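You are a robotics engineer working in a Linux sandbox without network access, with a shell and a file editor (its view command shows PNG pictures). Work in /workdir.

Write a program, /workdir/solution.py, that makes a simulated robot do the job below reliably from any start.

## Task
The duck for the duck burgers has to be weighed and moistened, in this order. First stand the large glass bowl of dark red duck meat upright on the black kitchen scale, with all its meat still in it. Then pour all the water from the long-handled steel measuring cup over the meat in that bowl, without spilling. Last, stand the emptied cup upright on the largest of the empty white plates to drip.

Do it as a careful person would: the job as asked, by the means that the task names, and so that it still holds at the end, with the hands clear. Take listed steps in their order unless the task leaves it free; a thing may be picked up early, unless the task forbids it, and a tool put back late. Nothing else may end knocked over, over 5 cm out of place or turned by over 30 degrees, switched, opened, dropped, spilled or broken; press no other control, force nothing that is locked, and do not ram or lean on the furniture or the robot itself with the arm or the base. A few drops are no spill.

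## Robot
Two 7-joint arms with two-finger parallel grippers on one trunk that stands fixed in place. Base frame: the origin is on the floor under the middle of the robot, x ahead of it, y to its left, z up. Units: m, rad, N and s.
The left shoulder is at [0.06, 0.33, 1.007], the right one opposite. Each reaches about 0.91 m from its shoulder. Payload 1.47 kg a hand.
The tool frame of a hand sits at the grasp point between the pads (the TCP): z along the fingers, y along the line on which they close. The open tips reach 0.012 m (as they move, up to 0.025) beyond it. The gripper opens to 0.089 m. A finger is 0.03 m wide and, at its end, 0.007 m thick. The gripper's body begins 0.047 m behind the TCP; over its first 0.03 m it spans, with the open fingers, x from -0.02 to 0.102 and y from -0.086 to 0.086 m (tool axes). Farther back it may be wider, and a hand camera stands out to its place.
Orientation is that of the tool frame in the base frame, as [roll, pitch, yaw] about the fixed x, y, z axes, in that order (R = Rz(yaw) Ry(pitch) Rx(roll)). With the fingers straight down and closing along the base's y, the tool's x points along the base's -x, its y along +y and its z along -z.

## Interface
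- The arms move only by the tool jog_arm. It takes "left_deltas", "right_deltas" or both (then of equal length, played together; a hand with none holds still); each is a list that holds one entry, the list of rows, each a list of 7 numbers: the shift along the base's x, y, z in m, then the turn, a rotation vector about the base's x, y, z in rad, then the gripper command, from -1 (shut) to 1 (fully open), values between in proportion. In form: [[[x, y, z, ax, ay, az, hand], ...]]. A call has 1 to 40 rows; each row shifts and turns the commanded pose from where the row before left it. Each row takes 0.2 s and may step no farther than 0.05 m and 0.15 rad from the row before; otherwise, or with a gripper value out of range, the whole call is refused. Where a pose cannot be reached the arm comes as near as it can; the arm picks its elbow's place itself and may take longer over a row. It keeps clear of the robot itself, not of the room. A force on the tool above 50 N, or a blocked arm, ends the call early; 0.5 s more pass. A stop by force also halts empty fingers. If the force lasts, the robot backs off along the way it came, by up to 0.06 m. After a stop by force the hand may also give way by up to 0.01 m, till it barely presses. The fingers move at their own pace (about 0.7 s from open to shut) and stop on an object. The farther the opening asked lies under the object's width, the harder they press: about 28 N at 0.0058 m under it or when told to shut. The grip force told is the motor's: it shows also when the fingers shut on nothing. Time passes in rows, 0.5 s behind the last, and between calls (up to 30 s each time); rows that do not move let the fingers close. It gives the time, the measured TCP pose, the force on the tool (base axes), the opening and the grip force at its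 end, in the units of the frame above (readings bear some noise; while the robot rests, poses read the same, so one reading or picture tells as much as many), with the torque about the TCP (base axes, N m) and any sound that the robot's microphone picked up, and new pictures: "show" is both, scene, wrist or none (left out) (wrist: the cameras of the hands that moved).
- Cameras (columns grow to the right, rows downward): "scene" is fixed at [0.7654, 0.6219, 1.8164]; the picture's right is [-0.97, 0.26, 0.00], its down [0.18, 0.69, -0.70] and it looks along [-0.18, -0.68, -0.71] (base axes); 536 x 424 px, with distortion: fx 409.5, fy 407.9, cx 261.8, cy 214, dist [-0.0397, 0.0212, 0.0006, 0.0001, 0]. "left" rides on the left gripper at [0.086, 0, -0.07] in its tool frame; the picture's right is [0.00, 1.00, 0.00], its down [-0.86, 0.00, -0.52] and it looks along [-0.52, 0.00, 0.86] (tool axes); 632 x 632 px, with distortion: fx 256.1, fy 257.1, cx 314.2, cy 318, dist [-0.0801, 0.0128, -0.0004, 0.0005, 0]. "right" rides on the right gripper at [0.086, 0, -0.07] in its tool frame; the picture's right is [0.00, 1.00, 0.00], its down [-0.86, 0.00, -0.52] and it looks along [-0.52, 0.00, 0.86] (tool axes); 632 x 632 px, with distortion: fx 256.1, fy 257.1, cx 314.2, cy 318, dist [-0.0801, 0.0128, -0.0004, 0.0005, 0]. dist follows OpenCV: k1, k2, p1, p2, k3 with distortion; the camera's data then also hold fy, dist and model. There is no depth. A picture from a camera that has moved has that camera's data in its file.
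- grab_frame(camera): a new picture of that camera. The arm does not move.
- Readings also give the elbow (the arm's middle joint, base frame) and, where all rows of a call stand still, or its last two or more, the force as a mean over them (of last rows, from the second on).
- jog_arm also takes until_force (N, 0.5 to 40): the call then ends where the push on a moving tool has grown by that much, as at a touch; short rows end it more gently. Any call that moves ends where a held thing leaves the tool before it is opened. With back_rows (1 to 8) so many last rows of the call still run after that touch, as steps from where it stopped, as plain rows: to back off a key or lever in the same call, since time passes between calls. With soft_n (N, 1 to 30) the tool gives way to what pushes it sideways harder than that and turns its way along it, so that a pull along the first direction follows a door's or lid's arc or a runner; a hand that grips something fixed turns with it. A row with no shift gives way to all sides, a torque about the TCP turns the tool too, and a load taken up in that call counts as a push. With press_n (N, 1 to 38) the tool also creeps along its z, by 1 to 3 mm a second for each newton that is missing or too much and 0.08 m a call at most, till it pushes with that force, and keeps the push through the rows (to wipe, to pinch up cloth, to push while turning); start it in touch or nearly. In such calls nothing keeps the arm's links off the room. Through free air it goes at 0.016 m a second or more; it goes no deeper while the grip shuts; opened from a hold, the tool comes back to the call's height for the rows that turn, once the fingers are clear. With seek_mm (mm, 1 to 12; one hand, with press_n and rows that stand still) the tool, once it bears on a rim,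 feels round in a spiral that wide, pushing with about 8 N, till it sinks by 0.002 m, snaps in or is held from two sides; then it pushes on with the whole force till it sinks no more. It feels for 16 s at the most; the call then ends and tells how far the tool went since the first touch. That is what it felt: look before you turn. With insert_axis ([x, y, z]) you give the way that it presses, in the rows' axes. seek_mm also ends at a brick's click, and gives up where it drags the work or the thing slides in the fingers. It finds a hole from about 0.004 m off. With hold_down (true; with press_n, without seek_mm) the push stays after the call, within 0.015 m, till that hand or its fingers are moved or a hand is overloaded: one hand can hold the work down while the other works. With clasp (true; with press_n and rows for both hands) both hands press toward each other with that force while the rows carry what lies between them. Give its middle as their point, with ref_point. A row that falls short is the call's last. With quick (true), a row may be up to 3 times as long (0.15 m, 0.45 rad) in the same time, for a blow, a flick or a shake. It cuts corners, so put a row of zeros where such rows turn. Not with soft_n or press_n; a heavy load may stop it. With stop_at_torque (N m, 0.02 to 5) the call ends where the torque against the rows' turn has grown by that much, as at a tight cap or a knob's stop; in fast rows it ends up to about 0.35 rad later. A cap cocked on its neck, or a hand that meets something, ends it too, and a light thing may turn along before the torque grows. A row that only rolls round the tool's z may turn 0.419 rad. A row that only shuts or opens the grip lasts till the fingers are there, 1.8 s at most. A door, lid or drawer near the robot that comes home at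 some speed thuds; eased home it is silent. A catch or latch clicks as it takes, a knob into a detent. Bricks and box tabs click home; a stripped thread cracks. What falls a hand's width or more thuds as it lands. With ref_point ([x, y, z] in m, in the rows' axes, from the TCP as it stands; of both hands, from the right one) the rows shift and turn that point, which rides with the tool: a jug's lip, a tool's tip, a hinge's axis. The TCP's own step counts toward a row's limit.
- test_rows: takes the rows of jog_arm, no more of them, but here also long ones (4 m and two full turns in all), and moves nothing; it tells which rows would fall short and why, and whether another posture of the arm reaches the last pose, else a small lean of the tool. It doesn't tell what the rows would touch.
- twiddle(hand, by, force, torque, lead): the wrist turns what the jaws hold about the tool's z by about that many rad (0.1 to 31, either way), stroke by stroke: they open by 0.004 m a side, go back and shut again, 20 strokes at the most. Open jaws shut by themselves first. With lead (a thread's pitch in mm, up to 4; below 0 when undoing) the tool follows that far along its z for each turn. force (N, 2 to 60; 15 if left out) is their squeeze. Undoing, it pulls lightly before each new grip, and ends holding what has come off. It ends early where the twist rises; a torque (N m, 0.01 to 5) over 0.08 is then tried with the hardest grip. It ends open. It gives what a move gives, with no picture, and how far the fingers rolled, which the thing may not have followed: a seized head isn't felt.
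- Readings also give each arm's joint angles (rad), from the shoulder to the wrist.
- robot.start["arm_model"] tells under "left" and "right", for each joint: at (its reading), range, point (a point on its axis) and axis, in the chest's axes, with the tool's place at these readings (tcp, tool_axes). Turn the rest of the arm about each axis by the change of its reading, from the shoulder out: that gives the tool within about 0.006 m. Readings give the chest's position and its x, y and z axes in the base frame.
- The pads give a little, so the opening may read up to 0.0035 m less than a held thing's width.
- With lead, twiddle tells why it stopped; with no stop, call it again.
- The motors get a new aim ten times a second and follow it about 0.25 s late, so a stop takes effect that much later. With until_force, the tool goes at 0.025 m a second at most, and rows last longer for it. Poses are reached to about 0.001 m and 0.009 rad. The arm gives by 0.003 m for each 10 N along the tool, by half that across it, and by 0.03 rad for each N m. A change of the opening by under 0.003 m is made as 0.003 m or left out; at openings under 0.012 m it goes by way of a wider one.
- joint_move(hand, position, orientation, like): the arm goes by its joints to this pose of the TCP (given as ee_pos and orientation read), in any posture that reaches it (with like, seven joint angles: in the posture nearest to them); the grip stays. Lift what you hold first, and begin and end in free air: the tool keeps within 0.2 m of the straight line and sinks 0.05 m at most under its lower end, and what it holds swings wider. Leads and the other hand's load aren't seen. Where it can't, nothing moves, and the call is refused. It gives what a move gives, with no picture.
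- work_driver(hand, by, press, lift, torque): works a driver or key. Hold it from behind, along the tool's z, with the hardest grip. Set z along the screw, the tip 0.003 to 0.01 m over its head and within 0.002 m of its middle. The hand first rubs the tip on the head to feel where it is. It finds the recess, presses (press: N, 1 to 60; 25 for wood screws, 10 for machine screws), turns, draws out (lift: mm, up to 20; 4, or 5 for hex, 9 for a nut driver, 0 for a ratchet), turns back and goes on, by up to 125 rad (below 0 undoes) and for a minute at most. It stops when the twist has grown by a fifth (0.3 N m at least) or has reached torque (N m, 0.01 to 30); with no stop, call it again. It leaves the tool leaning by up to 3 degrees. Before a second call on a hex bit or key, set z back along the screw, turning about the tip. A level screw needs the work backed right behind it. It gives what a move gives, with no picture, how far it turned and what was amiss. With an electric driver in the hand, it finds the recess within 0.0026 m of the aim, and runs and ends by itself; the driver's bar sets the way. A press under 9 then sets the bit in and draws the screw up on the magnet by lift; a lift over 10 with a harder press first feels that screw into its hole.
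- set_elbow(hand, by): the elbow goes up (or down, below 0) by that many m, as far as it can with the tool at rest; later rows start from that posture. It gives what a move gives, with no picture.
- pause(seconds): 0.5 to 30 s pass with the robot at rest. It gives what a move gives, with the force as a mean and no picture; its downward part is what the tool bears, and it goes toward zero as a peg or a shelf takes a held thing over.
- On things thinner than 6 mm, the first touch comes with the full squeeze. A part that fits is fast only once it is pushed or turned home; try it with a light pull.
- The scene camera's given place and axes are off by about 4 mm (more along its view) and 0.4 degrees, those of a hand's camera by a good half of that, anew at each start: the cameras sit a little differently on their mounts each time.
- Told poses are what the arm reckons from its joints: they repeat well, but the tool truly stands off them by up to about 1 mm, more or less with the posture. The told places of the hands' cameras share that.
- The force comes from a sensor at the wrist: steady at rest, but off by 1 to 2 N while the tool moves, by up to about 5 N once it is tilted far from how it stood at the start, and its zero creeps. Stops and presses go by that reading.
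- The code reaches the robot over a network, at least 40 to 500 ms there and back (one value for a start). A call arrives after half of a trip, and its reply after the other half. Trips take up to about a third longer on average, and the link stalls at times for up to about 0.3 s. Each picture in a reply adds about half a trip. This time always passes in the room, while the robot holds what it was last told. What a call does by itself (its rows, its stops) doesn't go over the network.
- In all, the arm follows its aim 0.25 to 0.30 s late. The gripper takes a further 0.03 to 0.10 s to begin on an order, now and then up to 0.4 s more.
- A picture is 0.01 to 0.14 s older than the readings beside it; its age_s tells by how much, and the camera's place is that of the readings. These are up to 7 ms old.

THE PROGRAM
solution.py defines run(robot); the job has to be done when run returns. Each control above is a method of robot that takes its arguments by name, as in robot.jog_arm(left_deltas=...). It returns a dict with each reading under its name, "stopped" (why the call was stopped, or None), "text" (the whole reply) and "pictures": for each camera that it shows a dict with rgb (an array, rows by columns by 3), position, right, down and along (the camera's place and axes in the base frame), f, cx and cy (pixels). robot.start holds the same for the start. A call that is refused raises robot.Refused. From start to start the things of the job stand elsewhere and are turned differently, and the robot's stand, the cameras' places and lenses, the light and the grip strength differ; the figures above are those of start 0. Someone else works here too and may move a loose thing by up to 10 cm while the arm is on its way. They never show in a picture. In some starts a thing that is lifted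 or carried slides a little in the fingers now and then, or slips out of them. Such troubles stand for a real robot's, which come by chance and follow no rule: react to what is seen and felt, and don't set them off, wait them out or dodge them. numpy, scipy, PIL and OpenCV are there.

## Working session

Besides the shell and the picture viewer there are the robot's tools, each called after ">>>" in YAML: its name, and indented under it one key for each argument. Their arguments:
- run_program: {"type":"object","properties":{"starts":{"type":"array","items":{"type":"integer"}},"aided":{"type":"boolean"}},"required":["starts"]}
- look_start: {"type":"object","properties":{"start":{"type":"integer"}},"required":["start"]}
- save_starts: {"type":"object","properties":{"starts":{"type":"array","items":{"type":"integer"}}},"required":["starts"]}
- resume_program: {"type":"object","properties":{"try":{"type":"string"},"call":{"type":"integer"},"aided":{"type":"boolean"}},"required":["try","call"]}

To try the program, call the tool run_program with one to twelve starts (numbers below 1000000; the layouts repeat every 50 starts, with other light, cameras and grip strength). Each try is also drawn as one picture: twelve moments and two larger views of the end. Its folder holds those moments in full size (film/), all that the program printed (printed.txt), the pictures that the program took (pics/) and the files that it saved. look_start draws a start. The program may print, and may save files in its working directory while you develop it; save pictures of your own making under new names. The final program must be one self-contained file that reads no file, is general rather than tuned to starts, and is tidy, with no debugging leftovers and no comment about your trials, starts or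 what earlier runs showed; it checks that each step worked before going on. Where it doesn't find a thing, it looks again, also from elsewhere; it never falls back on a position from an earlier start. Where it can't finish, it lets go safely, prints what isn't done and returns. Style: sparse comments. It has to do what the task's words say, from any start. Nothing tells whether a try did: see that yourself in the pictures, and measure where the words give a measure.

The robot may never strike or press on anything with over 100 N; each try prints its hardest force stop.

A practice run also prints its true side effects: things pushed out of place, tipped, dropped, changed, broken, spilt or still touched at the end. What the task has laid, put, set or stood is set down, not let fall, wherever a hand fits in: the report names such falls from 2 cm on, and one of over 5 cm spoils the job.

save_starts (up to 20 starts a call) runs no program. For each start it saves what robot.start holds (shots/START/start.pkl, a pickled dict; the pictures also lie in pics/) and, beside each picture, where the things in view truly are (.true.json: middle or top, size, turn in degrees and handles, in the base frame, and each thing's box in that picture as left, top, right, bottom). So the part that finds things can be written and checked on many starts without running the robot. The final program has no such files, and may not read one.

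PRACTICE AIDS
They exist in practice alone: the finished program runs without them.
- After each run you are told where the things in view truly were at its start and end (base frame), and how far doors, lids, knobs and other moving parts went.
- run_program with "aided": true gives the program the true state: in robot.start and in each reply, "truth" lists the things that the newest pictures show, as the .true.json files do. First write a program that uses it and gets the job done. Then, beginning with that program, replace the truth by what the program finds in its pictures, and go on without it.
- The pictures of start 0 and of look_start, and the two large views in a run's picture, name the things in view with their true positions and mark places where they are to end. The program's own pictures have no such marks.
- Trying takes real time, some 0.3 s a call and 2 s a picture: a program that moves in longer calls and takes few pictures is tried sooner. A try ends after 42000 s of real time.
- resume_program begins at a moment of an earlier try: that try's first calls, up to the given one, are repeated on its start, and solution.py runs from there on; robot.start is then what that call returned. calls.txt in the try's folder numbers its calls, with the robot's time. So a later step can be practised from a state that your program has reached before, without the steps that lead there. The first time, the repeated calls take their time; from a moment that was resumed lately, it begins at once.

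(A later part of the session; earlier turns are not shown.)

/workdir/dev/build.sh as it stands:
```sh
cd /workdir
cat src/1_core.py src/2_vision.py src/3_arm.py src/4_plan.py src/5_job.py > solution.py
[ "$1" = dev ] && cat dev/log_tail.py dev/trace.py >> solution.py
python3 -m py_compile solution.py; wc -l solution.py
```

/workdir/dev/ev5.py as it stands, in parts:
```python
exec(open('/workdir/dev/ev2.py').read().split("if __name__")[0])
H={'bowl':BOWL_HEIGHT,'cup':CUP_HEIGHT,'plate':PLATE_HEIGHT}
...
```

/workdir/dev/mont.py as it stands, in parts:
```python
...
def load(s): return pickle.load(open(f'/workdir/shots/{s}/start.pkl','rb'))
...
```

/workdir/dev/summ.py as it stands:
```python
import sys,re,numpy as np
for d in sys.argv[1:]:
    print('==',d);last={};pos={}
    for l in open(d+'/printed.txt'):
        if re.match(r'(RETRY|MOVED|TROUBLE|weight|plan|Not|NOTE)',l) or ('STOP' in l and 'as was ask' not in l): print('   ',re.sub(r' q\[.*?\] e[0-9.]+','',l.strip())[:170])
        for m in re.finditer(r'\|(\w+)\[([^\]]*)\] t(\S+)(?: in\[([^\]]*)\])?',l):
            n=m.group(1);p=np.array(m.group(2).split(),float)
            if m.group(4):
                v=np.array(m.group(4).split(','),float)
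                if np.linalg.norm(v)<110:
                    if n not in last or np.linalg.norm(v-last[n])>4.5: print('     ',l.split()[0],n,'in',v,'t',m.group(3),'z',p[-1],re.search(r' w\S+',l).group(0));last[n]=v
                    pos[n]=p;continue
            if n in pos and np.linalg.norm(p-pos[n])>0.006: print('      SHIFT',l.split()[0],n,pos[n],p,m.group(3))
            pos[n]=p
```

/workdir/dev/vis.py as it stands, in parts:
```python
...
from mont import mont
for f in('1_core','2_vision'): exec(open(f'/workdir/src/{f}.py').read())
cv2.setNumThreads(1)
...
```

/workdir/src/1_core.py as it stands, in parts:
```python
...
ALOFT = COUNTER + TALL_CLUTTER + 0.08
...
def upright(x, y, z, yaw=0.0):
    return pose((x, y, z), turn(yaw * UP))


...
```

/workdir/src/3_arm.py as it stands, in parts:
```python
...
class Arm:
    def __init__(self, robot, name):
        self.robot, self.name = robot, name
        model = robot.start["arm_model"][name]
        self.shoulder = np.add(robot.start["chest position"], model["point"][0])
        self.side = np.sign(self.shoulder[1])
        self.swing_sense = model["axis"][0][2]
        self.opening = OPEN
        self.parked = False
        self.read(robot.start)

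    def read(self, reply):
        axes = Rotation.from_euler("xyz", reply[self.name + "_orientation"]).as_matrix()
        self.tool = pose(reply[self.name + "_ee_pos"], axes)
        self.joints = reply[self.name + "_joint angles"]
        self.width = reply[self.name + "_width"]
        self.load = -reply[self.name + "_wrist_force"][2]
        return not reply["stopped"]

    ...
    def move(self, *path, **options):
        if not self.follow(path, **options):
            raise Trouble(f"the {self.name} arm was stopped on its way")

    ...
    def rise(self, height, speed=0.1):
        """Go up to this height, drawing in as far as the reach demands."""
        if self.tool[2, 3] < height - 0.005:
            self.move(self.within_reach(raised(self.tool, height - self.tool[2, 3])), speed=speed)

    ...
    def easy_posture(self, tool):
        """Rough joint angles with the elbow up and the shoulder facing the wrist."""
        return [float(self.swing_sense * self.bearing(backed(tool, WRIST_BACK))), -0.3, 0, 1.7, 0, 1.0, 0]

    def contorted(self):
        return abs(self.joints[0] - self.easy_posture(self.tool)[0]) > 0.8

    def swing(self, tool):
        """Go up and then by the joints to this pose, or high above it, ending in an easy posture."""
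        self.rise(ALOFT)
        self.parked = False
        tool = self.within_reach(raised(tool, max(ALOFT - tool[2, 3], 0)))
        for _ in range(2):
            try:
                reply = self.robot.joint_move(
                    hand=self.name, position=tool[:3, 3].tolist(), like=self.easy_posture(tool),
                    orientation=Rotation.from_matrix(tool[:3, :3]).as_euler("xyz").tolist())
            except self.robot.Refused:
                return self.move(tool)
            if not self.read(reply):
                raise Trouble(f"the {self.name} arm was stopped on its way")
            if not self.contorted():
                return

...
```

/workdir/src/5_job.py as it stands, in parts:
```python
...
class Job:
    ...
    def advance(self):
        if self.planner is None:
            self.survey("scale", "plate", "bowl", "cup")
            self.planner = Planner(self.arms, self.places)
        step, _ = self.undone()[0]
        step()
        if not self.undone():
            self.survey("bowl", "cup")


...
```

>>> run_program:
  starts: [21,17,22,23,24,26]
  aided: true

```text
start 21: the program ran to its end; ended at 171 s after 92 calls; force stops 0; side effects: none; picture: runs/013_start21/film.png
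truly, at the start (base frame, m): large glass bowl middle [0.937, -0.258, 0.968], turned -96.0 degrees; kitchen scale pan top [0.617, 0.165, 0.948], turned 90.0 degrees; measuring cup middle [0.608, -0.157, 0.956], turned -178.0 degrees; side plate top [0.85, 0.01, 0.936], turned 90.0 degrees; tomato ketchup bottle flip lid middle [0.565, 0.34, 1.13], turned to -0.0 degrees (shut 0.0, open 150.0); tomato ketchup bottle middle [0.565, 0.34, 1.028], turned 90.0 degrees; kitchen scale middle [0.635, 0.165, 0.939], turned 90.0 degrees; glass herb bowl middle [0.635, -0.3, 0.958], turned 90.0 degrees; mild mustard bottle middle [0.56, 0.44, 1.022], turned 90.0 degrees
truly, at the end (base frame, m): large glass bowl middle [0.617, 0.167, 0.986], turned -58.0 degrees; kitchen scale pan top [0.617, 0.165, 0.948], turned 90.0 degrees; measuring cup middle [0.817, 0.005, 0.962], turned -174.0 degrees; side plate top [0.85, 0.01, 0.936], turned 90.0 degrees; tomato ketchup bottle flip lid middle [0.565, 0.34, 1.13], turned to -0.0 degrees (shut 0.0, open 150.0); duck meat piece middle [0.587, 0.151, 0.989]; duck meat piece middle [0.618, 0.167, 0.966]; duck meat piece middle [0.646, 0.185, 0.991]; tomato ketchup bottle middle [0.565, 0.34, 1.028], turned 90.0 degrees; kitchen scale middle [0.635, 0.165, 0.939], turned 90.0 degrees
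truly, parts that move: tomato ketchup bottle flip lid turns from 0 (shut) to 150 (open) degrees: -0 at the start, -0 to -0 on the way, -0 at the end; scoop thumb lever turns from 0 (shut) to 12 (open) degrees: -0 at the start, -0 to -0 on the way, -0 at the end; kitchen scale tare button slides from 0 (shut) to 2 (open) mm: -0 at the start, -0 to -0 on the way, -0 at the end
g/advance/rest_cup/glance
  see plate 0.90 [0.852, 0.013, 0.932] yaw0 err[2, 3]
  169.0 jog_a l p[0.763 0.048 1.23] q[0.1 0.5 0.4 1.1 -0.3 0.7 0.1] e1.24 w0.089 g0.0 f[-0.4 0.0 0.0]
  171.1 joint l p[0.4 0.09 1.307] q[0.4 -0.6 0.2 1.9 -0.2 1.0 0.4] e1.28 w0.089 g0.1 f[-0.2 -0.2 0.1]
  pic 36 left g/advance/survey
  see bowl 0.94 [0.613, 0.168, 0.956] yaw0 err[-4, 1]
  see cup 0.92 [0.872, 0.01, 0.927] yaw-174 err[11, 1]
The bowl is on the scale, the water is poured and the cup is on the plate.

start 17: the program ran to its end; ended at 158 s after 85 calls; force stops 0; side effects: none; picture: runs/013_start17/film.png
truly, at the start (base frame, m): large glass bowl middle [0.92, -0.269, 0.968], turned 90.0 degrees; kitchen scale pan top [0.617, 0.215, 0.948], turned 90.0 degrees; measuring cup middle [0.57, -0.018, 0.956], turned 48.0 degrees; side plate top [0.83, 0.006, 0.936], turned 83.0 degrees; tomato ketchup bottle flip lid middle [0.565, 0.39, 1.13], turned to -0.0 degrees (shut 0.0, open 150.0)
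truly, at the end (base frame, m): large glass bowl middle [0.625, 0.219, 0.986], turned 143.0 degrees; kitchen scale pan top [0.617, 0.215, 0.948], turned 90.0 degrees; measuring cup middle [0.867, 0.022, 0.962], turned 24.0 degrees; side plate top [0.83, 0.006, 0.936], turned 83.0 degrees; tomato ketchup bottle flip lid middle [0.565, 0.39, 1.13], turned to -0.0 degrees (shut 0.0, open 150.0); mild mustard bottle middle [0.56, 0.49, 1.022], turned 90.0 degrees; tomato ketchup bottle middle [0.565, 0.39, 1.028], turned 90.0 degrees; pepper mill middle [0.56, 0.67, 1.02], turned 90.0 degrees; salt shaker middle [0.56, 0.59, 0.974], turned 90.0 degrees
truly, parts that move: tomato ketchup bottle flip lid turns from 0 (shut) to 150 (open) degrees: -0 at the start, -0 to -0 on the way, -0 at the end; scoop thumb lever turns from 0 (shut) to 12 (open) degrees: -0 at the start, -0 to -0 on the way, -0 at the end; kitchen scale tare button slides from 0 (shut) to 2 (open) mm: -0 at the start, -0 to -0 on the way, -0 at the end
g/advance/rest_cup/glance
  see plate 0.92 [0.83, 0.007, 0.933] yaw0 err[0, 1]
  155.8 jog_a r p[0.742 -0.03 1.23] q[0.9 0.5 -0.8 1.1 0.6 0.8 -0.3] e1.24 w0.0887 g0.1 f[0.2 0.0 0.2]
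  158.0 joint r p[0.4 -0.09 1.307] q[0.4 -0.6 0.2 1.9 -0.2 1.0 0.4] e1.28 w0.0887 g0.2 f[0.1 0.0 0.3]
  pic 35 right g/advance/survey
  see bowl 0.86 [0.618, 0.214, 0.957] yaw0 err[-7, -5]
  see cup 0.97 [0.839, 0.01, 0.926] yaw24 err[12, 5]
The bowl is on the scale, the water is poured and the cup is on the plate.

start 22: the program ran to its end; ended at 143 s after 82 calls; force stops 0; side effects: none; picture: runs/013_start22/film.png
truly, at the start (base frame, m): large glass bowl middle [0.92, -0.319, 0.968], turned 90.0 degrees; kitchen scale pan top [0.617, 0.165, 0.948], turned 90.0 degrees; measuring cup middle [0.621, -0.031, 0.956], turned -119.0 degrees; side plate top [0.85, 0.01, 0.936], turned 90.0 degrees; tomato ketchup bottle flip lid middle [0.565, 0.34, 1.13], turned to -0.0 degrees (shut 0.0, open 150.0); tomato ketchup bottle middle [0.565, 0.34, 1.028], turned 90.0 degrees
truly, at the end (base frame, m): large glass bowl middle [0.62, 0.168, 0.986], turned 145.0 degrees; kitchen scale pan top [0.617, 0.165, 0.948], turned 90.0 degrees; measuring cup middle [0.817, -0.026, 0.962], turned -125.0 degrees; side plate top [0.85, 0.01, 0.936], turned 90.0 degrees; tomato ketchup bottle flip lid middle [0.565, 0.34, 1.13], turned to -0.0 degrees (shut 0.0, open 150.0); mild mustard bottle middle [0.56, 0.44, 1.022], turned 90.0 degrees; pepper mill middle [0.56, 0.62, 1.02], turned 90.0 degrees; tomato ketchup bottle middle [0.565, 0.34, 1.028], turned 90.0 degrees; salt shaker middle [0.56, 0.54, 0.974], turned 90.0 degrees; duck meat piece middle [0.599, 0.14, 0.991]
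truly, parts that move: tomato ketchup bottle flip lid turns from 0 (shut) to 150 (open) degrees: -0 at the start, -0 to -0 on the way, -0 at the end; scoop thumb lever turns from 0 (shut) to 12 (open) degrees: -0 at the start, -0 to -0 on the way, -0 at the end; kitchen scale tare button slides from 0 (shut) to 2 (open) mm: -0 at the start, -0 to -0 on the way, -0 at the end
rest_cup/glance
  see plate 0.89 [0.849, 0.012, 0.935] yaw0 err[-1, 2]
  140.8 jog_a r p[0.754 -0.029 1.23] q[0.5 0.5 -0.1 1.1 0.1 0.7 -0.0] e1.24 w0.0889 g0.1 f[-2.5 -1.6 1.7]
  143.0 joint r p[0.4 -0.09 1.306] q[0.4 -0.6 0.2 1.9 -0.2 1.1 0.4] e1.28 w0.0889 g0.0 f[-2.6 -1.7 1.5]
  pic 35 right g/advance/survey
  see bowl 0.86 [0.614, 0.167, 0.955] yaw0 err[-6, -1]
  see cup 0.94 [0.854, 0.013, 0.926] yaw-125 err[12, 4]
The bowl is on the scale, the water is poured and the cup is on the plate.

start 23: the program ran to its end; ended at 148 s after 87 calls; force stops 0; side effects: none; picture: runs/013_start23/film.png
truly, at the start (base frame, m): large glass bowl middle [0.92, -0.319, 0.968], turned 90.0 degrees; kitchen scale pan top [0.617, 0.165, 0.948], turned 90.0 degrees; measuring cup middle [0.563, -0.134, 0.956], turned -109.0 degrees; side plate top [0.802, -0.109, 0.936], turned 178.0 degrees; tomato ketchup bottle flip lid middle [0.565, 0.34, 1.13], turned to -0.0 degrees (shut 0.0, open 150.0); tomato ketchup bottle middle [0.565, 0.34, 1.028], turned 90.0 degrees; kitchen scale middle [0.635, 0.165, 0.939], turned 90.0 degrees; glass herb bowl middle [0.635, -0.3, 0.958], turned 90.0 degrees; mild mustard bottle middle [0.56, 0.44, 1.022], turned 90.0 degrees
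truly, at the end (base frame, m): large glass bowl middle [0.62, 0.171, 0.986], turned 145.0 degrees; kitchen scale pan top [0.617, 0.165, 0.948], turned 90.0 degrees; measuring cup middle [0.77, -0.137, 0.962], turned -135.0 degrees; side plate top [0.802, -0.109, 0.936], turned 178.0 degrees; tomato ketchup bottle flip lid middle [0.565, 0.34, 1.13], turned to -0.0 degrees (shut 0.0, open 150.0); mild mustard bottle middle [0.56, 0.44, 1.022], turned 90.0 degrees; pepper mill middle [0.56, 0.62, 1.02], turned 90.0 degrees; tomato ketchup bottle middle [0.565, 0.34, 1.028], turned 90.0 degrees; salt shaker middle [0.56, 0.54, 0.974], turned 90.0 degrees; duck meat piece middle [0.6, 0.143, 0.991]
truly, parts that move: tomato ketchup bottle flip lid turns from 0 (shut) to 150 (open) degrees: -0 at the start, -0 to -0 on the way, -0 at the end; scoop thumb lever turns from 0 (shut) to 12 (open) degrees: -0 at the start, -0 to -0 on the way, -0 at the end; kitchen scale tare button slides from 0 (shut) to 2 (open) mm: -0 at the start, -0 to -0 on the way, -0 at the end
st_cup/glance
  see plate 0.93 [0.8, -0.108, 0.937] yaw0 err[-2, 1]
  146.1 jog_a r p[0.708 -0.134 1.231] q[0.5 0.1 -0.3 1.5 0.1 0.6 -0.0] e1.29 w0.0888 g0.1 f[-0.8 -1.0 -0.4]
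  147.8 joint r p[0.4 -0.09 1.307] q[0.4 -0.6 0.2 1.9 -0.2 1.0 0.4] e1.28 w0.0888 g0.0 f[-0.9 -1.2 -0.2]
  pic 37 right g/advance/survey
  see bowl 0.86 [0.613, 0.17, 0.958] yaw0 err[-7, -1]
  see cup 0.96 [0.811, -0.106, 0.926] yaw-136 err[10, 0]
The bowl is on the scale, the water is poured and the cup is on the plate.

start 24: the program ran to its end; ended at 168 s after 89 calls; force stops 0; side effects: none; picture: runs/013_start24/film.png
truly, at the start (base frame, m): large glass bowl middle [0.92, -0.269, 0.968], turned 90.0 degrees; kitchen scale pan top [0.617, 0.215, 0.948], turned 90.0 degrees; measuring cup middle [0.607, -0.063, 0.956], turned 52.0 degrees; side plate top [0.834, -0.052, 0.936], turned -81.0 degrees; tomato ketchup bottle flip lid middle [0.565, 0.39, 1.13], turned to -0.0 degrees (shut 0.0, open 150.0); tomato ketchup bottle middle [0.565, 0.39, 1.028], turned 90.0 degrees; glass herb bowl middle [0.635, -0.25, 0.958], turned 90.0 degrees; kitchen scale middle [0.635, 0.215, 0.939], turned 90.0 degrees
truly, at the end (base frame, m): large glass bowl middle [0.621, 0.227, 0.986], turned 121.0 degrees; kitchen scale pan top [0.617, 0.215, 0.948], turned 90.0 degrees; measuring cup middle [0.87, -0.034, 0.962], turned 20.0 degrees; side plate top [0.834, -0.052, 0.936], turned -81.0 degrees; tomato ketchup bottle flip lid middle [0.565, 0.39, 1.13], turned to -0.0 degrees (shut 0.0, open 150.0); mild mustard bottle middle [0.56, 0.49, 1.022], turned 90.0 degrees; tomato ketchup bottle middle [0.565, 0.39, 1.028], turned 90.0 degrees; pepper mill middle [0.56, 0.67, 1.02], turned 90.0 degrees; salt shaker middle [0.56, 0.59, 0.974], turned 90.0 degrees
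truly, parts that move: tomato ketchup bottle flip lid turns from 0 (shut) to 150 (open) degrees: -0 at the start, -0 to -0 on the way, -0 at the end; scoop thumb lever turns from 0 (shut) to 12 (open) degrees: -0 at the start, -0 to -0 on the way, -0 at the end; kitchen scale tare button slides from 0 (shut) to 2 (open) mm: -0 at the start, -0 to -0 on the way, -0 at the end
dvance/rest_cup/glance
  see plate 0.92 [0.834, -0.049, 0.928] yaw0 err[0, 3]
  165.5 jog_a r p[0.743 -0.08 1.231] q[0.3 0.3 0.0 1.3 -0.0 0.7 0.0] e1.27 w0.0887 g0.1 f[0.8 -0.1 1.3]
  167.7 joint r p[0.4 -0.09 1.307] q[0.4 -0.6 0.2 1.9 -0.2 1.1 0.4] e1.28 w0.0887 g0.0 f[0.8 -0.1 1.4]
  pic 37 right g/advance/survey
  see bowl 0.87 [0.615, 0.227, 0.95] yaw0 err[-6, 0]
  see cup 0.94 [0.833, -0.044, 0.926] yaw21 err[4, 5]
The bowl is on the scale, the water is poured and the cup is on the plate.

start 26: the program ran to its end; ended at 46 s after 28 calls; force stops 0; side effects: none; picture: runs/013_start26/film.png
truly, at the start (base frame, m): large glass bowl middle [0.92, -0.319, 0.968], turned 90.0 degrees; kitchen scale pan top [0.617, 0.165, 0.948], turned 90.0 degrees; measuring cup middle [0.582, -0.084, 0.956], turned -15.0 degrees; side plate top [0.835, -0.092, 0.936], turned 3.0 degrees; tomato ketchup bottle flip lid middle [0.565, 0.34, 1.13], turned to -0.0 degrees (shut 0.0, open 150.0); tomato ketchup bottle middle [0.565, 0.34, 1.028], turned 90.0 degrees
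truly, at the end (base frame, m): large glass bowl middle [0.92, -0.319, 0.968], turned 90.0 degrees; kitchen scale pan top [0.617, 0.165, 0.948], turned 90.0 degrees; measuring cup middle [0.582, -0.084, 0.956], turned -15.0 degrees; side plate top [0.835, -0.092, 0.936], turned 3.0 degrees; duck fat piece middle [0.742, -0.312, 0.967]; duck fat piece middle [0.794, -0.326, 0.962]; small glass bowl middle [0.768, -0.32, 0.956], turned 90.0 degrees; duck fat piece middle [0.767, -0.318, 0.947]; glass herb bowl middle [0.635, -0.3, 0.958], turned 90.0 degrees; duck meat piece middle [0.886, -0.318, 0.973]; scoop thumb lever middle [0.744, -0.418, 0.949], turned to -0.0 degrees (shut 0.0, open 12.0); portion scoop middle [0.779, -0.444, 0.942], turned 97.0 degrees; duck meat piece middle [0.92, -0.318, 0.948]; duck meat piece middle [0.954, -0.32, 0.971]; side plate middle [0.835, -0.092, 0.94], turned 3.0 degrees; tomato ketchup bottle flip lid middle [0.565, 0.34, 1.13], turned to -0.0 degrees (shut 0.0, open 150.0)
truly, parts that move: tomato ketchup bottle flip lid turns from 0 (shut) to 150 (open) degrees: -0 at the start, -0 to -0 on the way, -0 at the end; scoop thumb lever turns from 0 (shut) to 12 (open) degrees: -0 at the start, -0 to -0 on the way, -0 at the end
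 0.5]
  44.0 jog_a r p[0.74 -0.271 1.148] q[0.0 0.8 0.3 0.4 2.8 -1.1 -3.0] e1.17 w0.089 g0.1 f[0.4 -0.5 0.6]
RETRY advance the right arm fell short of its aim
  45.6 pause r p[0.74 -0.271 1.148] q[0.0 0.8 0.3 0.4 2.8 -1.1 -3.0] e1.17 w0.089 g0.0 f[0.4 -0.6 0.6]
  46.4 jog_a r p[0.739 -0.27 1.15] q[0.0 0.8 0.3 0.4 2.8 -1.1 -3.0] e1.17 w0.089 g0.2 f[0.4 -0.5 0.5]
Not done: stand the bowl on the scale; pour the water over the meat; stand the cup on the plate (the right arm fell short of its aim).
```

```bash
cd /workdir && cut -c1-200 runs/013_start26/printed.txt | grep -v "^ *$" | head -30; python3 dev/summ.py runs/013_start2[1-4] runs/013_start17; grep -h " joint " runs/013_*/printed.txt | cut -c1-90; python3 -c "
import pickle,numpy as np
for s in range(50):
    d=pickle.load(open(f'shots/{s}/start.pkl','rb'))
    print(s,[ (np.round(d[a+'_ee_pos'],2).tolist(),np.round(d[a+'_joint angles'],1)[[0,2,5,6]].tolist()) for a in('left','right')])
" | head -30
```

```text
  2.5 joint l p[0.4 0.5 1.337] q[-0.7 -0.5 -0.2 1.8 0.8 1.4 -1.1] e1.29 w0.089 g0.0 f[-0.6 -0.9 -0.2] |bowl[0.92 -0.319 0.968] t0 |scale[0.617 0.165 0.948] t0 |cup[0.582 -0.084 0.956] t0 |plate[0.835 
  9.2 joint r p[0.401 -0.09 1.307] q[1.3 -0.0 -0.4 1.1 2.7 -1.4 -2.6] e1.30 w0.089 g0.0 f[0.3 -0.3 0.5]
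  pic 0 right g/advance/survey
  see scale 0.96 [0.635, 0.167, 0.929] yaw0 err[0, 2]
  see plate 0.97 [0.832, -0.091, 0.935] yaw0 err[-3, 1]
  see bowl 0.68 [0.93, -0.319, 0.92] yaw0 err[10, 0]
  see cup 0.98 [0.538, -0.072, 0.932] yaw-16 err[-2, 1]
  see herbs 0.83 [0.636, -0.302, 0.931] yaw0
  17.3 jog_a r p[0.728 -0.263 1.157] q[0.1 0.8 0.3 0.4 2.8 -1.1 -3.0] e1.18 w0.089 g0.0 f[0.3 -0.3 0.8]
RETRY advance the right arm fell short of its aim
  18.9 pause r p[0.728 -0.263 1.157] q[0.1 0.8 0.3 0.4 2.8 -1.1 -3.0] e1.18 w0.089 g0.1 f[0.5 -0.5 0.4]
  19.9 jog_a r p[0.731 -0.265 1.155] q[0.1 0.8 0.3 0.4 2.8 -1.1 -3.0] e1.18 w0.089 g0.1 f[0.4 -0.4 0.6]
RETRY advance the right arm fell short of its aim
  21.5 pause r p[0.731 -0.264 1.155] q[0.1 0.8 0.3 0.4 2.8 -1.1 -3.0] e1.18 w0.089 g0.1 f[0.5 -0.4 0.5]
  22.3 jog_a r p[0.732 -0.265 1.154] q[0.1 0.8 0.3 0.4 2.8 -1.1 -3.0] e1.18 w0.089 g0.1 f[0.5 -0.5 0.6]
RETRY advance the right arm fell short of its aim
  23.9 pause r p[0.732 -0.265 1.154] q[0.1 0.8 0.3 0.4 2.8 -1.1 -3.0] e1.18 w0.089 g0.0 f[0.5 -0.4 0.6]
  24.8 jog_a r p[0.732 -0.266 1.154] q[0.1 0.8 0.3 0.4 2.8 -1.1 -3.0] e1.18 w0.089 g0.1 f[0.4 -0.4 0.6]
RETRY advance the right arm fell short of its aim
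  26.4 pause r p[0.732 -0.266 1.154] q[0.1 0.8 0.3 0.4 2.8 -1.1 -3.0] e1.18 w0.089 g0.1 f[0.4 -0.4 0.6]
  27.2 jog_a r p[0.733 -0.266 1.153] q[0.1 0.8 0.3 0.4 2.8 -1.1 -3.0] e1.18 w0.089 g0.0 f[0.4 -0.4 0.6]
RETRY advance the right arm fell short of its aim
  28.8 pause r p[0.733 -0.266 1.153] q[0.1 0.8 0.3 0.4 2.8 -1.1 -3.0] e1.18 w0.089 g0.0 f[0.4 -0.3 0.5]
  29.6 jog_a r p[0.734 -0.267 1.153] q[0.0 0.8 0.3 0.4 2.8 -1.1 -3.0] e1.17 w0.089 g0.0 f[0.4 -0.3 0.5]
RETRY advance the right arm fell short of its aim
  31.2 pause r p[0.734 -0.267 1.153] q[0.0 0.8 0.3 0.4 2.8 -1.1 -3.0] e1.17 w0.089 g0.0 f[0.4 -0.2 0.5]
  32.0 jog_a r p[0.736 -0.268 1.152] q[0.1 0.8 0.3 0.4 2.8 -1.1 -3.0] e1.17 w0.089 g0.0 f[0.5 0.0 0.5]
RETRY advance the right arm fell short of its aim
  33.6 pause r p[0.736 -0.268 1.152] q[0.1 0.8 0.3 0.4 2.8 -1.1 -3.0] e1.17 w0.089 g0.0 f[0.3 -0.1 0.5]
  34.4 jog_a r p[0.736 -0.268 1.152] q[0.0 0.8 0.3 0.4 2.8 -1.1 -3.0] e1.17 w0.089 g0.1 f[0.3 -0.1 0.3]
== runs/013_start21
    plan right c1.7 az3 lean54 z0.991
      32.0 bowl in [-36. -54.  33.] t 0 z 0.968  w0.0093
    plan left c3.1 az-31 lean43 z0.968 lip193 to-1
      90.4 cup in [-35.  23. -15.] t 0 z 0.956  w0.0787
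      101.5 cup in [-38.  20. -13.] t 6 z 1.088  w0.0774
      SHIFT 161.1 cup [0.811 0.007 0.961] [0.817 0.005 0.962] 0
== runs/013_start22
    plan right c1.4 az-13 lean54 z0.991
      28.0 bowl in [-36.  54.  33.] t 0 z 0.968  w0.0094
    plan right c3.6 az30 lean43 z0.968 lip193 to27
      74.9 cup in [-34.  23. -14.] t 0 z 0.956  w0.0788
== runs/013_start23
    plan right c1.4 az-13 lean54 z0.991
      30.9 bowl in [-36.  55.  33.] t 1 z 0.969  w0.0087
      45.7 bowl in [-38.  55.  42.] t 2 z 1.048  w0.0076
    plan right c2.6 az40 lean43 z0.968 lip193 to27
      77.4 cup in [-34.  22. -14.] t 0 z 0.956  w0.0789
== runs/013_start24
    plan right c1.4 az8 lean54 z0.991
      33.8 bowl in [-35. -54.  31.] t 0 z 0.988  w0.0088
      36.7 bowl in [-38. -55.  43.] t 2 z 1.045  w0.0077
    plan right c2.5 az50 lean50 z0.966 lip62 to15
      91.8 cup in [18.  1. 39.] t 0 z 0.956  w0.0775
== runs/013_start17
    plan right c1.5 az-8 lean54 z0.991
      40.6 bowl in [-37.  56.  33.] t 1 z 0.968  w0.0084
      44.8 bowl in [-41.  56.  45.] t 3 z 1.043  w0.0077
    plan right c2.4 az47 lean50 z0.966 lip-62 to44
      89.6 cup in [20. -1. 40.] t 0 z 0.956  w0.0775
  7.3 joint l p[0.4 0.501 1.337] q[-2.0 0.2 1.2 1.0 -2.5 -1.5 2.2] e1.29 w0.0887 g0.1 f[-0
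  13.4 joint l p[0.4 0.5 1.338] q[-1.8 -0.6 0.4 1.8 1.2 1.9 -1.4] e1.28 w0.0887 g0.1 f[-0.
  17.2 joint r p[0.4 -0.089 1.308] q[1.8 -0.7 -0.5 1.9 -1.0 1.5 0.9] e1.26 w0.0887 g0.1 f[
  19.5 joint r p[0.4 -0.09 1.307] q[0.4 -0.6 0.2 1.9 -0.2 1.0 0.4] e1.28 w0.0887 g0.0 f[0.
  158.0 joint r p[0.4 -0.09 1.307] q[0.4 -0.6 0.2 1.9 -0.2 1.0 0.4] e1.28 w0.0887 g0.2 f[0
  3.9 joint l p[0.399 0.5 1.337] q[-0.2 -0.6 -0.4 1.8 0.5 1.3 -1.0] e1.27 w0.089 g0.1 f[-0
  4.7 joint l p[0.4 0.5 1.337] q[-0.2 -0.6 -0.4 1.8 0.5 1.3 -1.0] e1.27 w0.089 g0.1 f[-0.5
  10.0 joint r p[0.4 -0.09 1.308] q[0.4 -0.6 0.2 1.9 -0.2 1.1 0.4] e1.28 w0.089 g0.2 f[-0.
  73.8 joint r p[0.4 -0.499 1.337] q[-0.2 -0.6 -0.4 1.9 0.5 1.3 -1.0] e1.27 w0.089 g0.1 f[
  75.5 joint r p[0.4 -0.5 1.337] q[-0.2 -0.6 -0.4 1.8 0.5 1.3 -1.0] e1.27 w0.089 g0.0 f[0.
  77.7 joint l p[0.618 -0.139 1.23] q[0.8 0.4 -0.0 1.0 -0.1 0.9 0.2] e1.25 w0.089 g0.1 f[-
  144.2 joint l p[0.587 0.139 1.23] q[0.1 -0.2 0.3 1.8 -0.3 0.8 0.5] e1.30 w0.0774 g28.1 f
  171.1 joint l p[0.4 0.09 1.307] q[0.4 -0.6 0.2 1.9 -0.2 1.0 0.4] e1.28 w0.089 g0.1 f[-0.
  3.6 joint l p[0.4 0.5 1.337] q[-1.8 -0.6 0.4 1.8 1.2 1.9 -1.4] e1.28 w0.0889 g0.1 f[0.0 
  6.5 joint r p[0.4 -0.09 1.307] q[1.0 -0.6 -0.1 1.9 -0.6 1.2 0.7] e1.28 w0.0889 g0.0 f[-2
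  143.0 joint r p[0.4 -0.09 1.306] q[0.4 -0.6 0.2 1.9 -0.2 1.1 0.4] e1.28 w0.0889 g0.0 f[-
  3.7 joint l p[0.4 0.5 1.337] q[-0.2 -0.6 -0.4 1.9 0.5 1.3 -1.0] e1.27 w0.0888 g0.0 f[0.3
  4.5 joint l p[0.4 0.5 1.337] q[-0.2 -0.6 -0.4 1.8 0.5 1.3 -1.0] e1.27 w0.0888 g0.0 f[0.1
  9.7 joint r p[0.4 -0.09 1.306] q[0.4 -0.6 0.2 1.9 -0.2 1.1 0.4] e1.28 w0.0888 g0.2 f[-0.
  147.8 joint r p[0.4 -0.09 1.307] q[0.4 -0.6 0.2 1.9 -0.2 1.0 0.4] e1.28 w0.0888 g0.0 f[-
  2.6 joint l p[0.4 0.5 1.337] q[-0.2 -0.6 -0.4 1.8 0.5 1.3 -1.0] e1.27 w0.0887 g0.0 f[1.8
  3.6 joint l p[0.4 0.5 1.337] q[-0.2 -0.6 -0.4 1.9 0.5 1.3 -1.0] e1.27 w0.0887 g0.1 f[1.6
  9.2 joint r p[0.4 -0.09 1.307] q[0.4 -0.6 0.2 1.9 -0.2 1.1 0.4] e1.28 w0.0887 g0.0 f[0.6
  79.7 joint r p[0.556 -0.123 1.23] q[0.9 -0.3 -0.5 2.0 0.4 0.7 -0.7] e1.30 w0.0887 g0.1 f
  167.7 joint r p[0.4 -0.09 1.307] q[0.4 -0.6 0.2 1.9 -0.2 1.1 0.4] e1.28 w0.0887 g0.0 f[0
  2.5 joint l p[0.4 0.5 1.337] q[-0.7 -0.5 -0.2 1.8 0.8 1.4 -1.1] e1.29 w0.089 g0.0 f[-0.6
  9.2 joint r p[0.401 -0.09 1.307] q[1.3 -0.0 -0.4 1.1 2.7 -1.4 -2.6] e1.30 w0.089 g0.0 f[
0 [([0.29, 0.12, 1.28], [0.8, -0.0, 2.1, -2.4]), ([0.27, -0.54, 1.27], [-0.7, -0.0, 2.0, 2.4])]
1 [([0.33, 0.21, 1.27], [1.0, -0.3, 2.0, -2.6]), ([0.29, -0.51, 1.27], [-0.8, 0.1, 2.0, 2.4])]
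2 [([0.36, 0.15, 1.24], [1.0, -0.3, 1.9, -2.5]), ([0.29, -0.52, 1.29], [-0.8, 0.1, 2.1, 2.4])]
3 [([0.3, 0.12, 1.3], [0.7, 0.0, 2.1, -2.4]), ([0.27, -0.53, 1.25], [-0.7, -0.1, 2.0, 2.4])]
4 [([0.34, 0.19, 1.26], [1.2, -0.5, 2.0, -2.5]), ([0.4, -0.54, 1.26], [-0.6, 0.0, 2.0, 2.6])]
5 [([0.29, 0.14, 1.27], [0.8, -0.1, 2.0, -2.4]), ([0.37, -0.58, 1.22], [-0.6, -0.1, 1.8, 2.5])]
6 [([0.38, 0.11, 1.22], [0.9, -0.2, 1.8, -2.5]), ([0.27, -0.54, 1.24], [-0.7, -0.1, 1.9, 2.4])]
7 [([0.3, 0.12, 1.27], [0.8, -0.0, 2.0, -2.4]), ([0.27, -0.54, 1.24], [-0.7, -0.1, 1.9, 2.4])]
8 [([0.28, 0.15, 1.28], [0.8, -0.1, 2.1, -2.4]), ([0.36, -0.6, 1.22], [-0.7, -0.0, 1.8, 2.4])]
9 [([0.35, 0.17, 1.25], [1.3, -0.5, 1.9, -2.4]), ([0.27, -0.54, 1.3], [-1.0, 0.1, 2.1, 2.3])]
10 [([0.31, 0.1, 1.29], [0.7, 0.1, 2.1, -2.4]), ([0.33, -0.63, 1.22], [-0.7, -0.1, 1.8, 2.3])]
11 [([0.27, 0.17, 1.3], [0.9, -0.1, 2.1, -2.4]), ([0.29, -0.52, 1.25], [-1.0, 0.2, 2.0, 2.3])]
12 [([0.36, 0.14, 1.22], [0.8, -0.2, 1.8, -2.5]), ([0.35, -0.61, 1.22], [-0.6, -0.2, 1.8, 2.4])]
13 [([0.31, 0.09, 1.28], [0.7, 0.0, 2.0, -2.4]), ([0.26, -0.54, 1.29], [-0.8, 0.0, 2.1, 2.3])]
14 [([0.37, 0.14, 1.22], [1.3, -0.5, 1.8, -2.4]), ([0.28, -0.53, 1.24], [-0.8, 0.1, 1.9, 2.4])]
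15 [([0.36, 0.15, 1.22], [0.8, -0.2, 1.8, -2.5]), ([0.35, -0.61, 1.24], [-0.6, -0.2, 1.9, 2.4])]
16 [([0.35, 0.18, 1.26], [1.3, -0.5, 2.0, -2.4]), ([0.37, -0.58, 1.22], [-0.6, -0.1, 1.8, 2.5])]
17 [([0.29, 0.13, 1.31], [0.7, 0.0, 2.2, -2.4]), ([0.27, -0.54, 1.26], [-0.9, 0.1, 2.0, 2.3])]
18 [([0.3, 0.11, 1.26], [0.8, -0.0, 2.0, -2.4]), ([0.25, -0.55, 1.3], [-0.8, -0.0, 2.1, 2.3])]
19 [([0.3, 0.12, 1.29], [0.7, 0.0, 2.1, -2.4]), ([0.26, -0.54, 1.25], [-1.1, 0.2, 2.0, 2.2])]
20 [([0.37, 0.12, 1.25], [0.7, -0.1, 1.9, -2.5]), ([0.34, -0.19, 1.27], [1.3, -0.5, 2.0, -2.4])]
21 [([0.38, 0.09, 1.22], [0.6, 0.1, 1.8, -2.5]), ([0.35, -0.18, 1.22], [1.2, -0.5, 1.9, -2.4])]
22 [([0.31, 0.1, 1.28], [0.7, 0.0, 2.0, -2.4]), ([0.26, -0.54, 1.31], [-0.8, -0.0, 2.2, 2.3])]
23 [([0.37, 0.14, 1.22], [1.2, -0.4, 1.8, -2.4]), ([0.33, -0.21, 1.22], [1.2, -0.4, 1.9, -2.4])]
24 [([0.36, 0.16, 1.25], [1.3, -0.5, 2.0, -2.4]), ([0.35, -0.17, 1.22], [1.2, -0.5, 1.9, -2.4])]
25 [([0.3, 0.11, 1.27], [0.6, 0.1, 2.0, -2.4]), ([0.35, -0.6, 1.22], [-0.7, -0.1, 1.8, 2.4])]
26 [([0.3, 0.1, 1.26], [0.7, 0.0, 2.0, -2.4]), ([0.25, -0.55, 1.29], [-0.8, -0.0, 2.1, 2.3])]
27 [([0.32, 0.22, 1.22], [1.1, -0.4, 1.9, -2.5]), ([0.3, -0.5, 1.27], [-0.9, 0.2, 2.0, 2.4])]
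28 [([0.36, 0.16, 1.22], [0.7, -0.1, 1.8, -2.6]), ([0.27, -0.54, 1.27], [-0.8, 0.0, 2.0, 2.3])]
29 [([0.3, 0.1, 1.28], [0.7, 0.1, 2.0, -2.4]), ([0.27, -0.53, 1.26], [-0.8, 0.0, 2.0, 2.4])]
```

```bash
cd /workdir && cat > dev/fk.py <<'E'
import pickle,numpy as np
from scipy.spatial.transform import Rotation as R
def fk(m,q):
    T=np.eye(4)
    for p,a,at,x in zip(m['point'],m['axis'],m['at'],q):
        r=R.from_rotvec(np.array(a)*(x-at)).as_matrix();S=np.eye(4);S[:3,:3]=r;S[:3,3]=p-r@p;T=T@S
    return T[:3,:3]@m['tcp']+T[:3,3]+[0,0,1.007]
if __name__=='__main__':
  for s in range(27):
    d=pickle.load(open(f'/workdir/shots/{s}/start.pkl','rb'));o=f'{s}'
    for a,g in(('left',[-0.2,-0.6,-0.4,1.83,0.5,1.3,-1.0]),('right',[0.4,-0.6,0.2,1.9,-0.2,1.05,0.4])):
        m=d['arm_model'][a];q=np.array(d[a+'_joint angles']);P=np.array([fk(m,q+(g-q)*t) for t in np.linspace(0,1,21)])
        u=P[-1]-P[0];u/=np.linalg.norm(u);dev=np.linalg.norm(np.cross(P-P[0],u),axis=1).max()
        o+=f' | {a} z0 {P[0,2]:.3f} sink {min(P[0,2],P[-1,2])-P[:,2].min():.3f} dev {dev:.3f}'
    print(o)
E
python3 dev/fk.py
```

```text
0 | left z0 1.283 sink 0.000 dev 0.069 | right z0 1.270 sink 0.000 dev 0.099
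1 | left z0 1.272 sink 0.001 dev 0.047 | right z0 1.266 sink 0.000 dev 0.089
2 | left z0 1.237 sink 0.000 dev 0.052 | right z0 1.287 sink 0.001 dev 0.091
3 | left z0 1.296 sink 0.000 dev 0.069 | right z0 1.247 sink 0.000 dev 0.096
4 | left z0 1.263 sink 0.000 dev 0.046 | right z0 1.256 sink 0.000 dev 0.075
5 | left z0 1.274 sink 0.000 dev 0.068 | right z0 1.216 sink 0.000 dev 0.089
6 | left z0 1.216 sink 0.000 dev 0.060 | right z0 1.243 sink 0.000 dev 0.099
7 | left z0 1.271 sink 0.000 dev 0.069 | right z0 1.240 sink 0.000 dev 0.100
8 | left z0 1.283 sink 0.000 dev 0.068 | right z0 1.217 sink 0.000 dev 0.095
9 | left z0 1.245 sink 0.000 dev 0.048 | right z0 1.300 sink 0.002 dev 0.102
10 | left z0 1.286 sink 0.000 dev 0.071 | right z0 1.216 sink 0.000 dev 0.108
11 | left z0 1.297 sink 0.003 dev 0.068 | right z0 1.247 sink 0.000 dev 0.091
12 | left z0 1.216 sink 0.000 dev 0.053 | right z0 1.216 sink 0.000 dev 0.099
13 | left z0 1.284 sink 0.000 dev 0.072 | right z0 1.286 sink 0.001 dev 0.103
14 | left z0 1.217 sink 0.000 dev 0.053 | right z0 1.238 sink 0.000 dev 0.095
15 | left z0 1.216 sink 0.000 dev 0.052 | right z0 1.237 sink 0.000 dev 0.099
16 | left z0 1.258 sink 0.000 dev 0.048 | right z0 1.216 sink 0.000 dev 0.088
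17 | left z0 1.312 sink 0.002 dev 0.068 | right z0 1.259 sink 0.000 dev 0.100
18 | left z0 1.255 sink 0.000 dev 0.070 | right z0 1.298 sink 0.001 dev 0.110
19 | left z0 1.293 sink 0.000 dev 0.069 | right z0 1.250 sink 0.000 dev 0.103
20 | left z0 1.248 sink 0.000 dev 0.055 | right z0 1.271 sink 0.000 dev 0.009
21 | left z0 1.218 sink 0.000 dev 0.061 | right z0 1.217 sink 0.000 dev 0.009
22 | left z0 1.278 sink 0.000 dev 0.072 | right z0 1.313 sink 0.003 dev 0.103
23 | left z0 1.216 sink 0.000 dev 0.054 | right z0 1.216 sink 0.000 dev 0.003
24 | left z0 1.248 sink 0.000 dev 0.048 | right z0 1.216 sink 0.000 dev 0.010
25 | left z0 1.270 sink 0.000 dev 0.070 | right z0 1.216 sink 0.000 dev 0.096
26 | left z0 1.265 sink 0.000 dev 0.071 | right z0 1.286 sink 0.000 dev 0.108
```

```bash
cd /workdir && cat > dev/sub.py <<'E'
def sub(f,a,b):
    s=open(f).read();assert s.count(a)==1,(f,a,s.count(a));open(f,'w').write(s.replace(a,b))
C,V,A,P,J=['/workdir/src/'+n for n in('1_core.py','2_vision.py','3_arm.py','4_plan.py','5_job.py')]
E
python3 - <<'E'
import sys;sys.path.insert(0,'/workdir/dev')
from sub import *
sub(A,'''        self.swing_sense = model["axis"][0][2]
''','''        self.swing_sense = model["axis"][0][2]
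        self.roll_sense = np.sign(np.dot(model["axis"][6], model["tool_axes"][2]))
''')
sub(A,'''        return abs(self.joints[0] - self.easy_posture(self.tool)[0]) > 0.8
''','''        off = abs(np.subtract(self.joints, self.easy_posture(self.tool)))
        return off[0] > 0.85 or off[4] > 1.7 or off[6] > 2.0

    def unwind(self):
        """Roll the empty hand to the middle of its range."""
        self.rise(ALOFT)
        self.move(self.tool @ upright(0, 0, 0, -self.roll_sense * self.joints[6]), spin=0.45)
''')
sub(A,'for _ in range(2):\n            try','for _ in range(3):\n            try')
sub(J,'''        if self.planner is None:
''','''        if self.planner is None:
            for arm in self.arms:
                arm.unwind()
''')
E
sh dev/build.sh dev
```

```text
1071 solution.py
```

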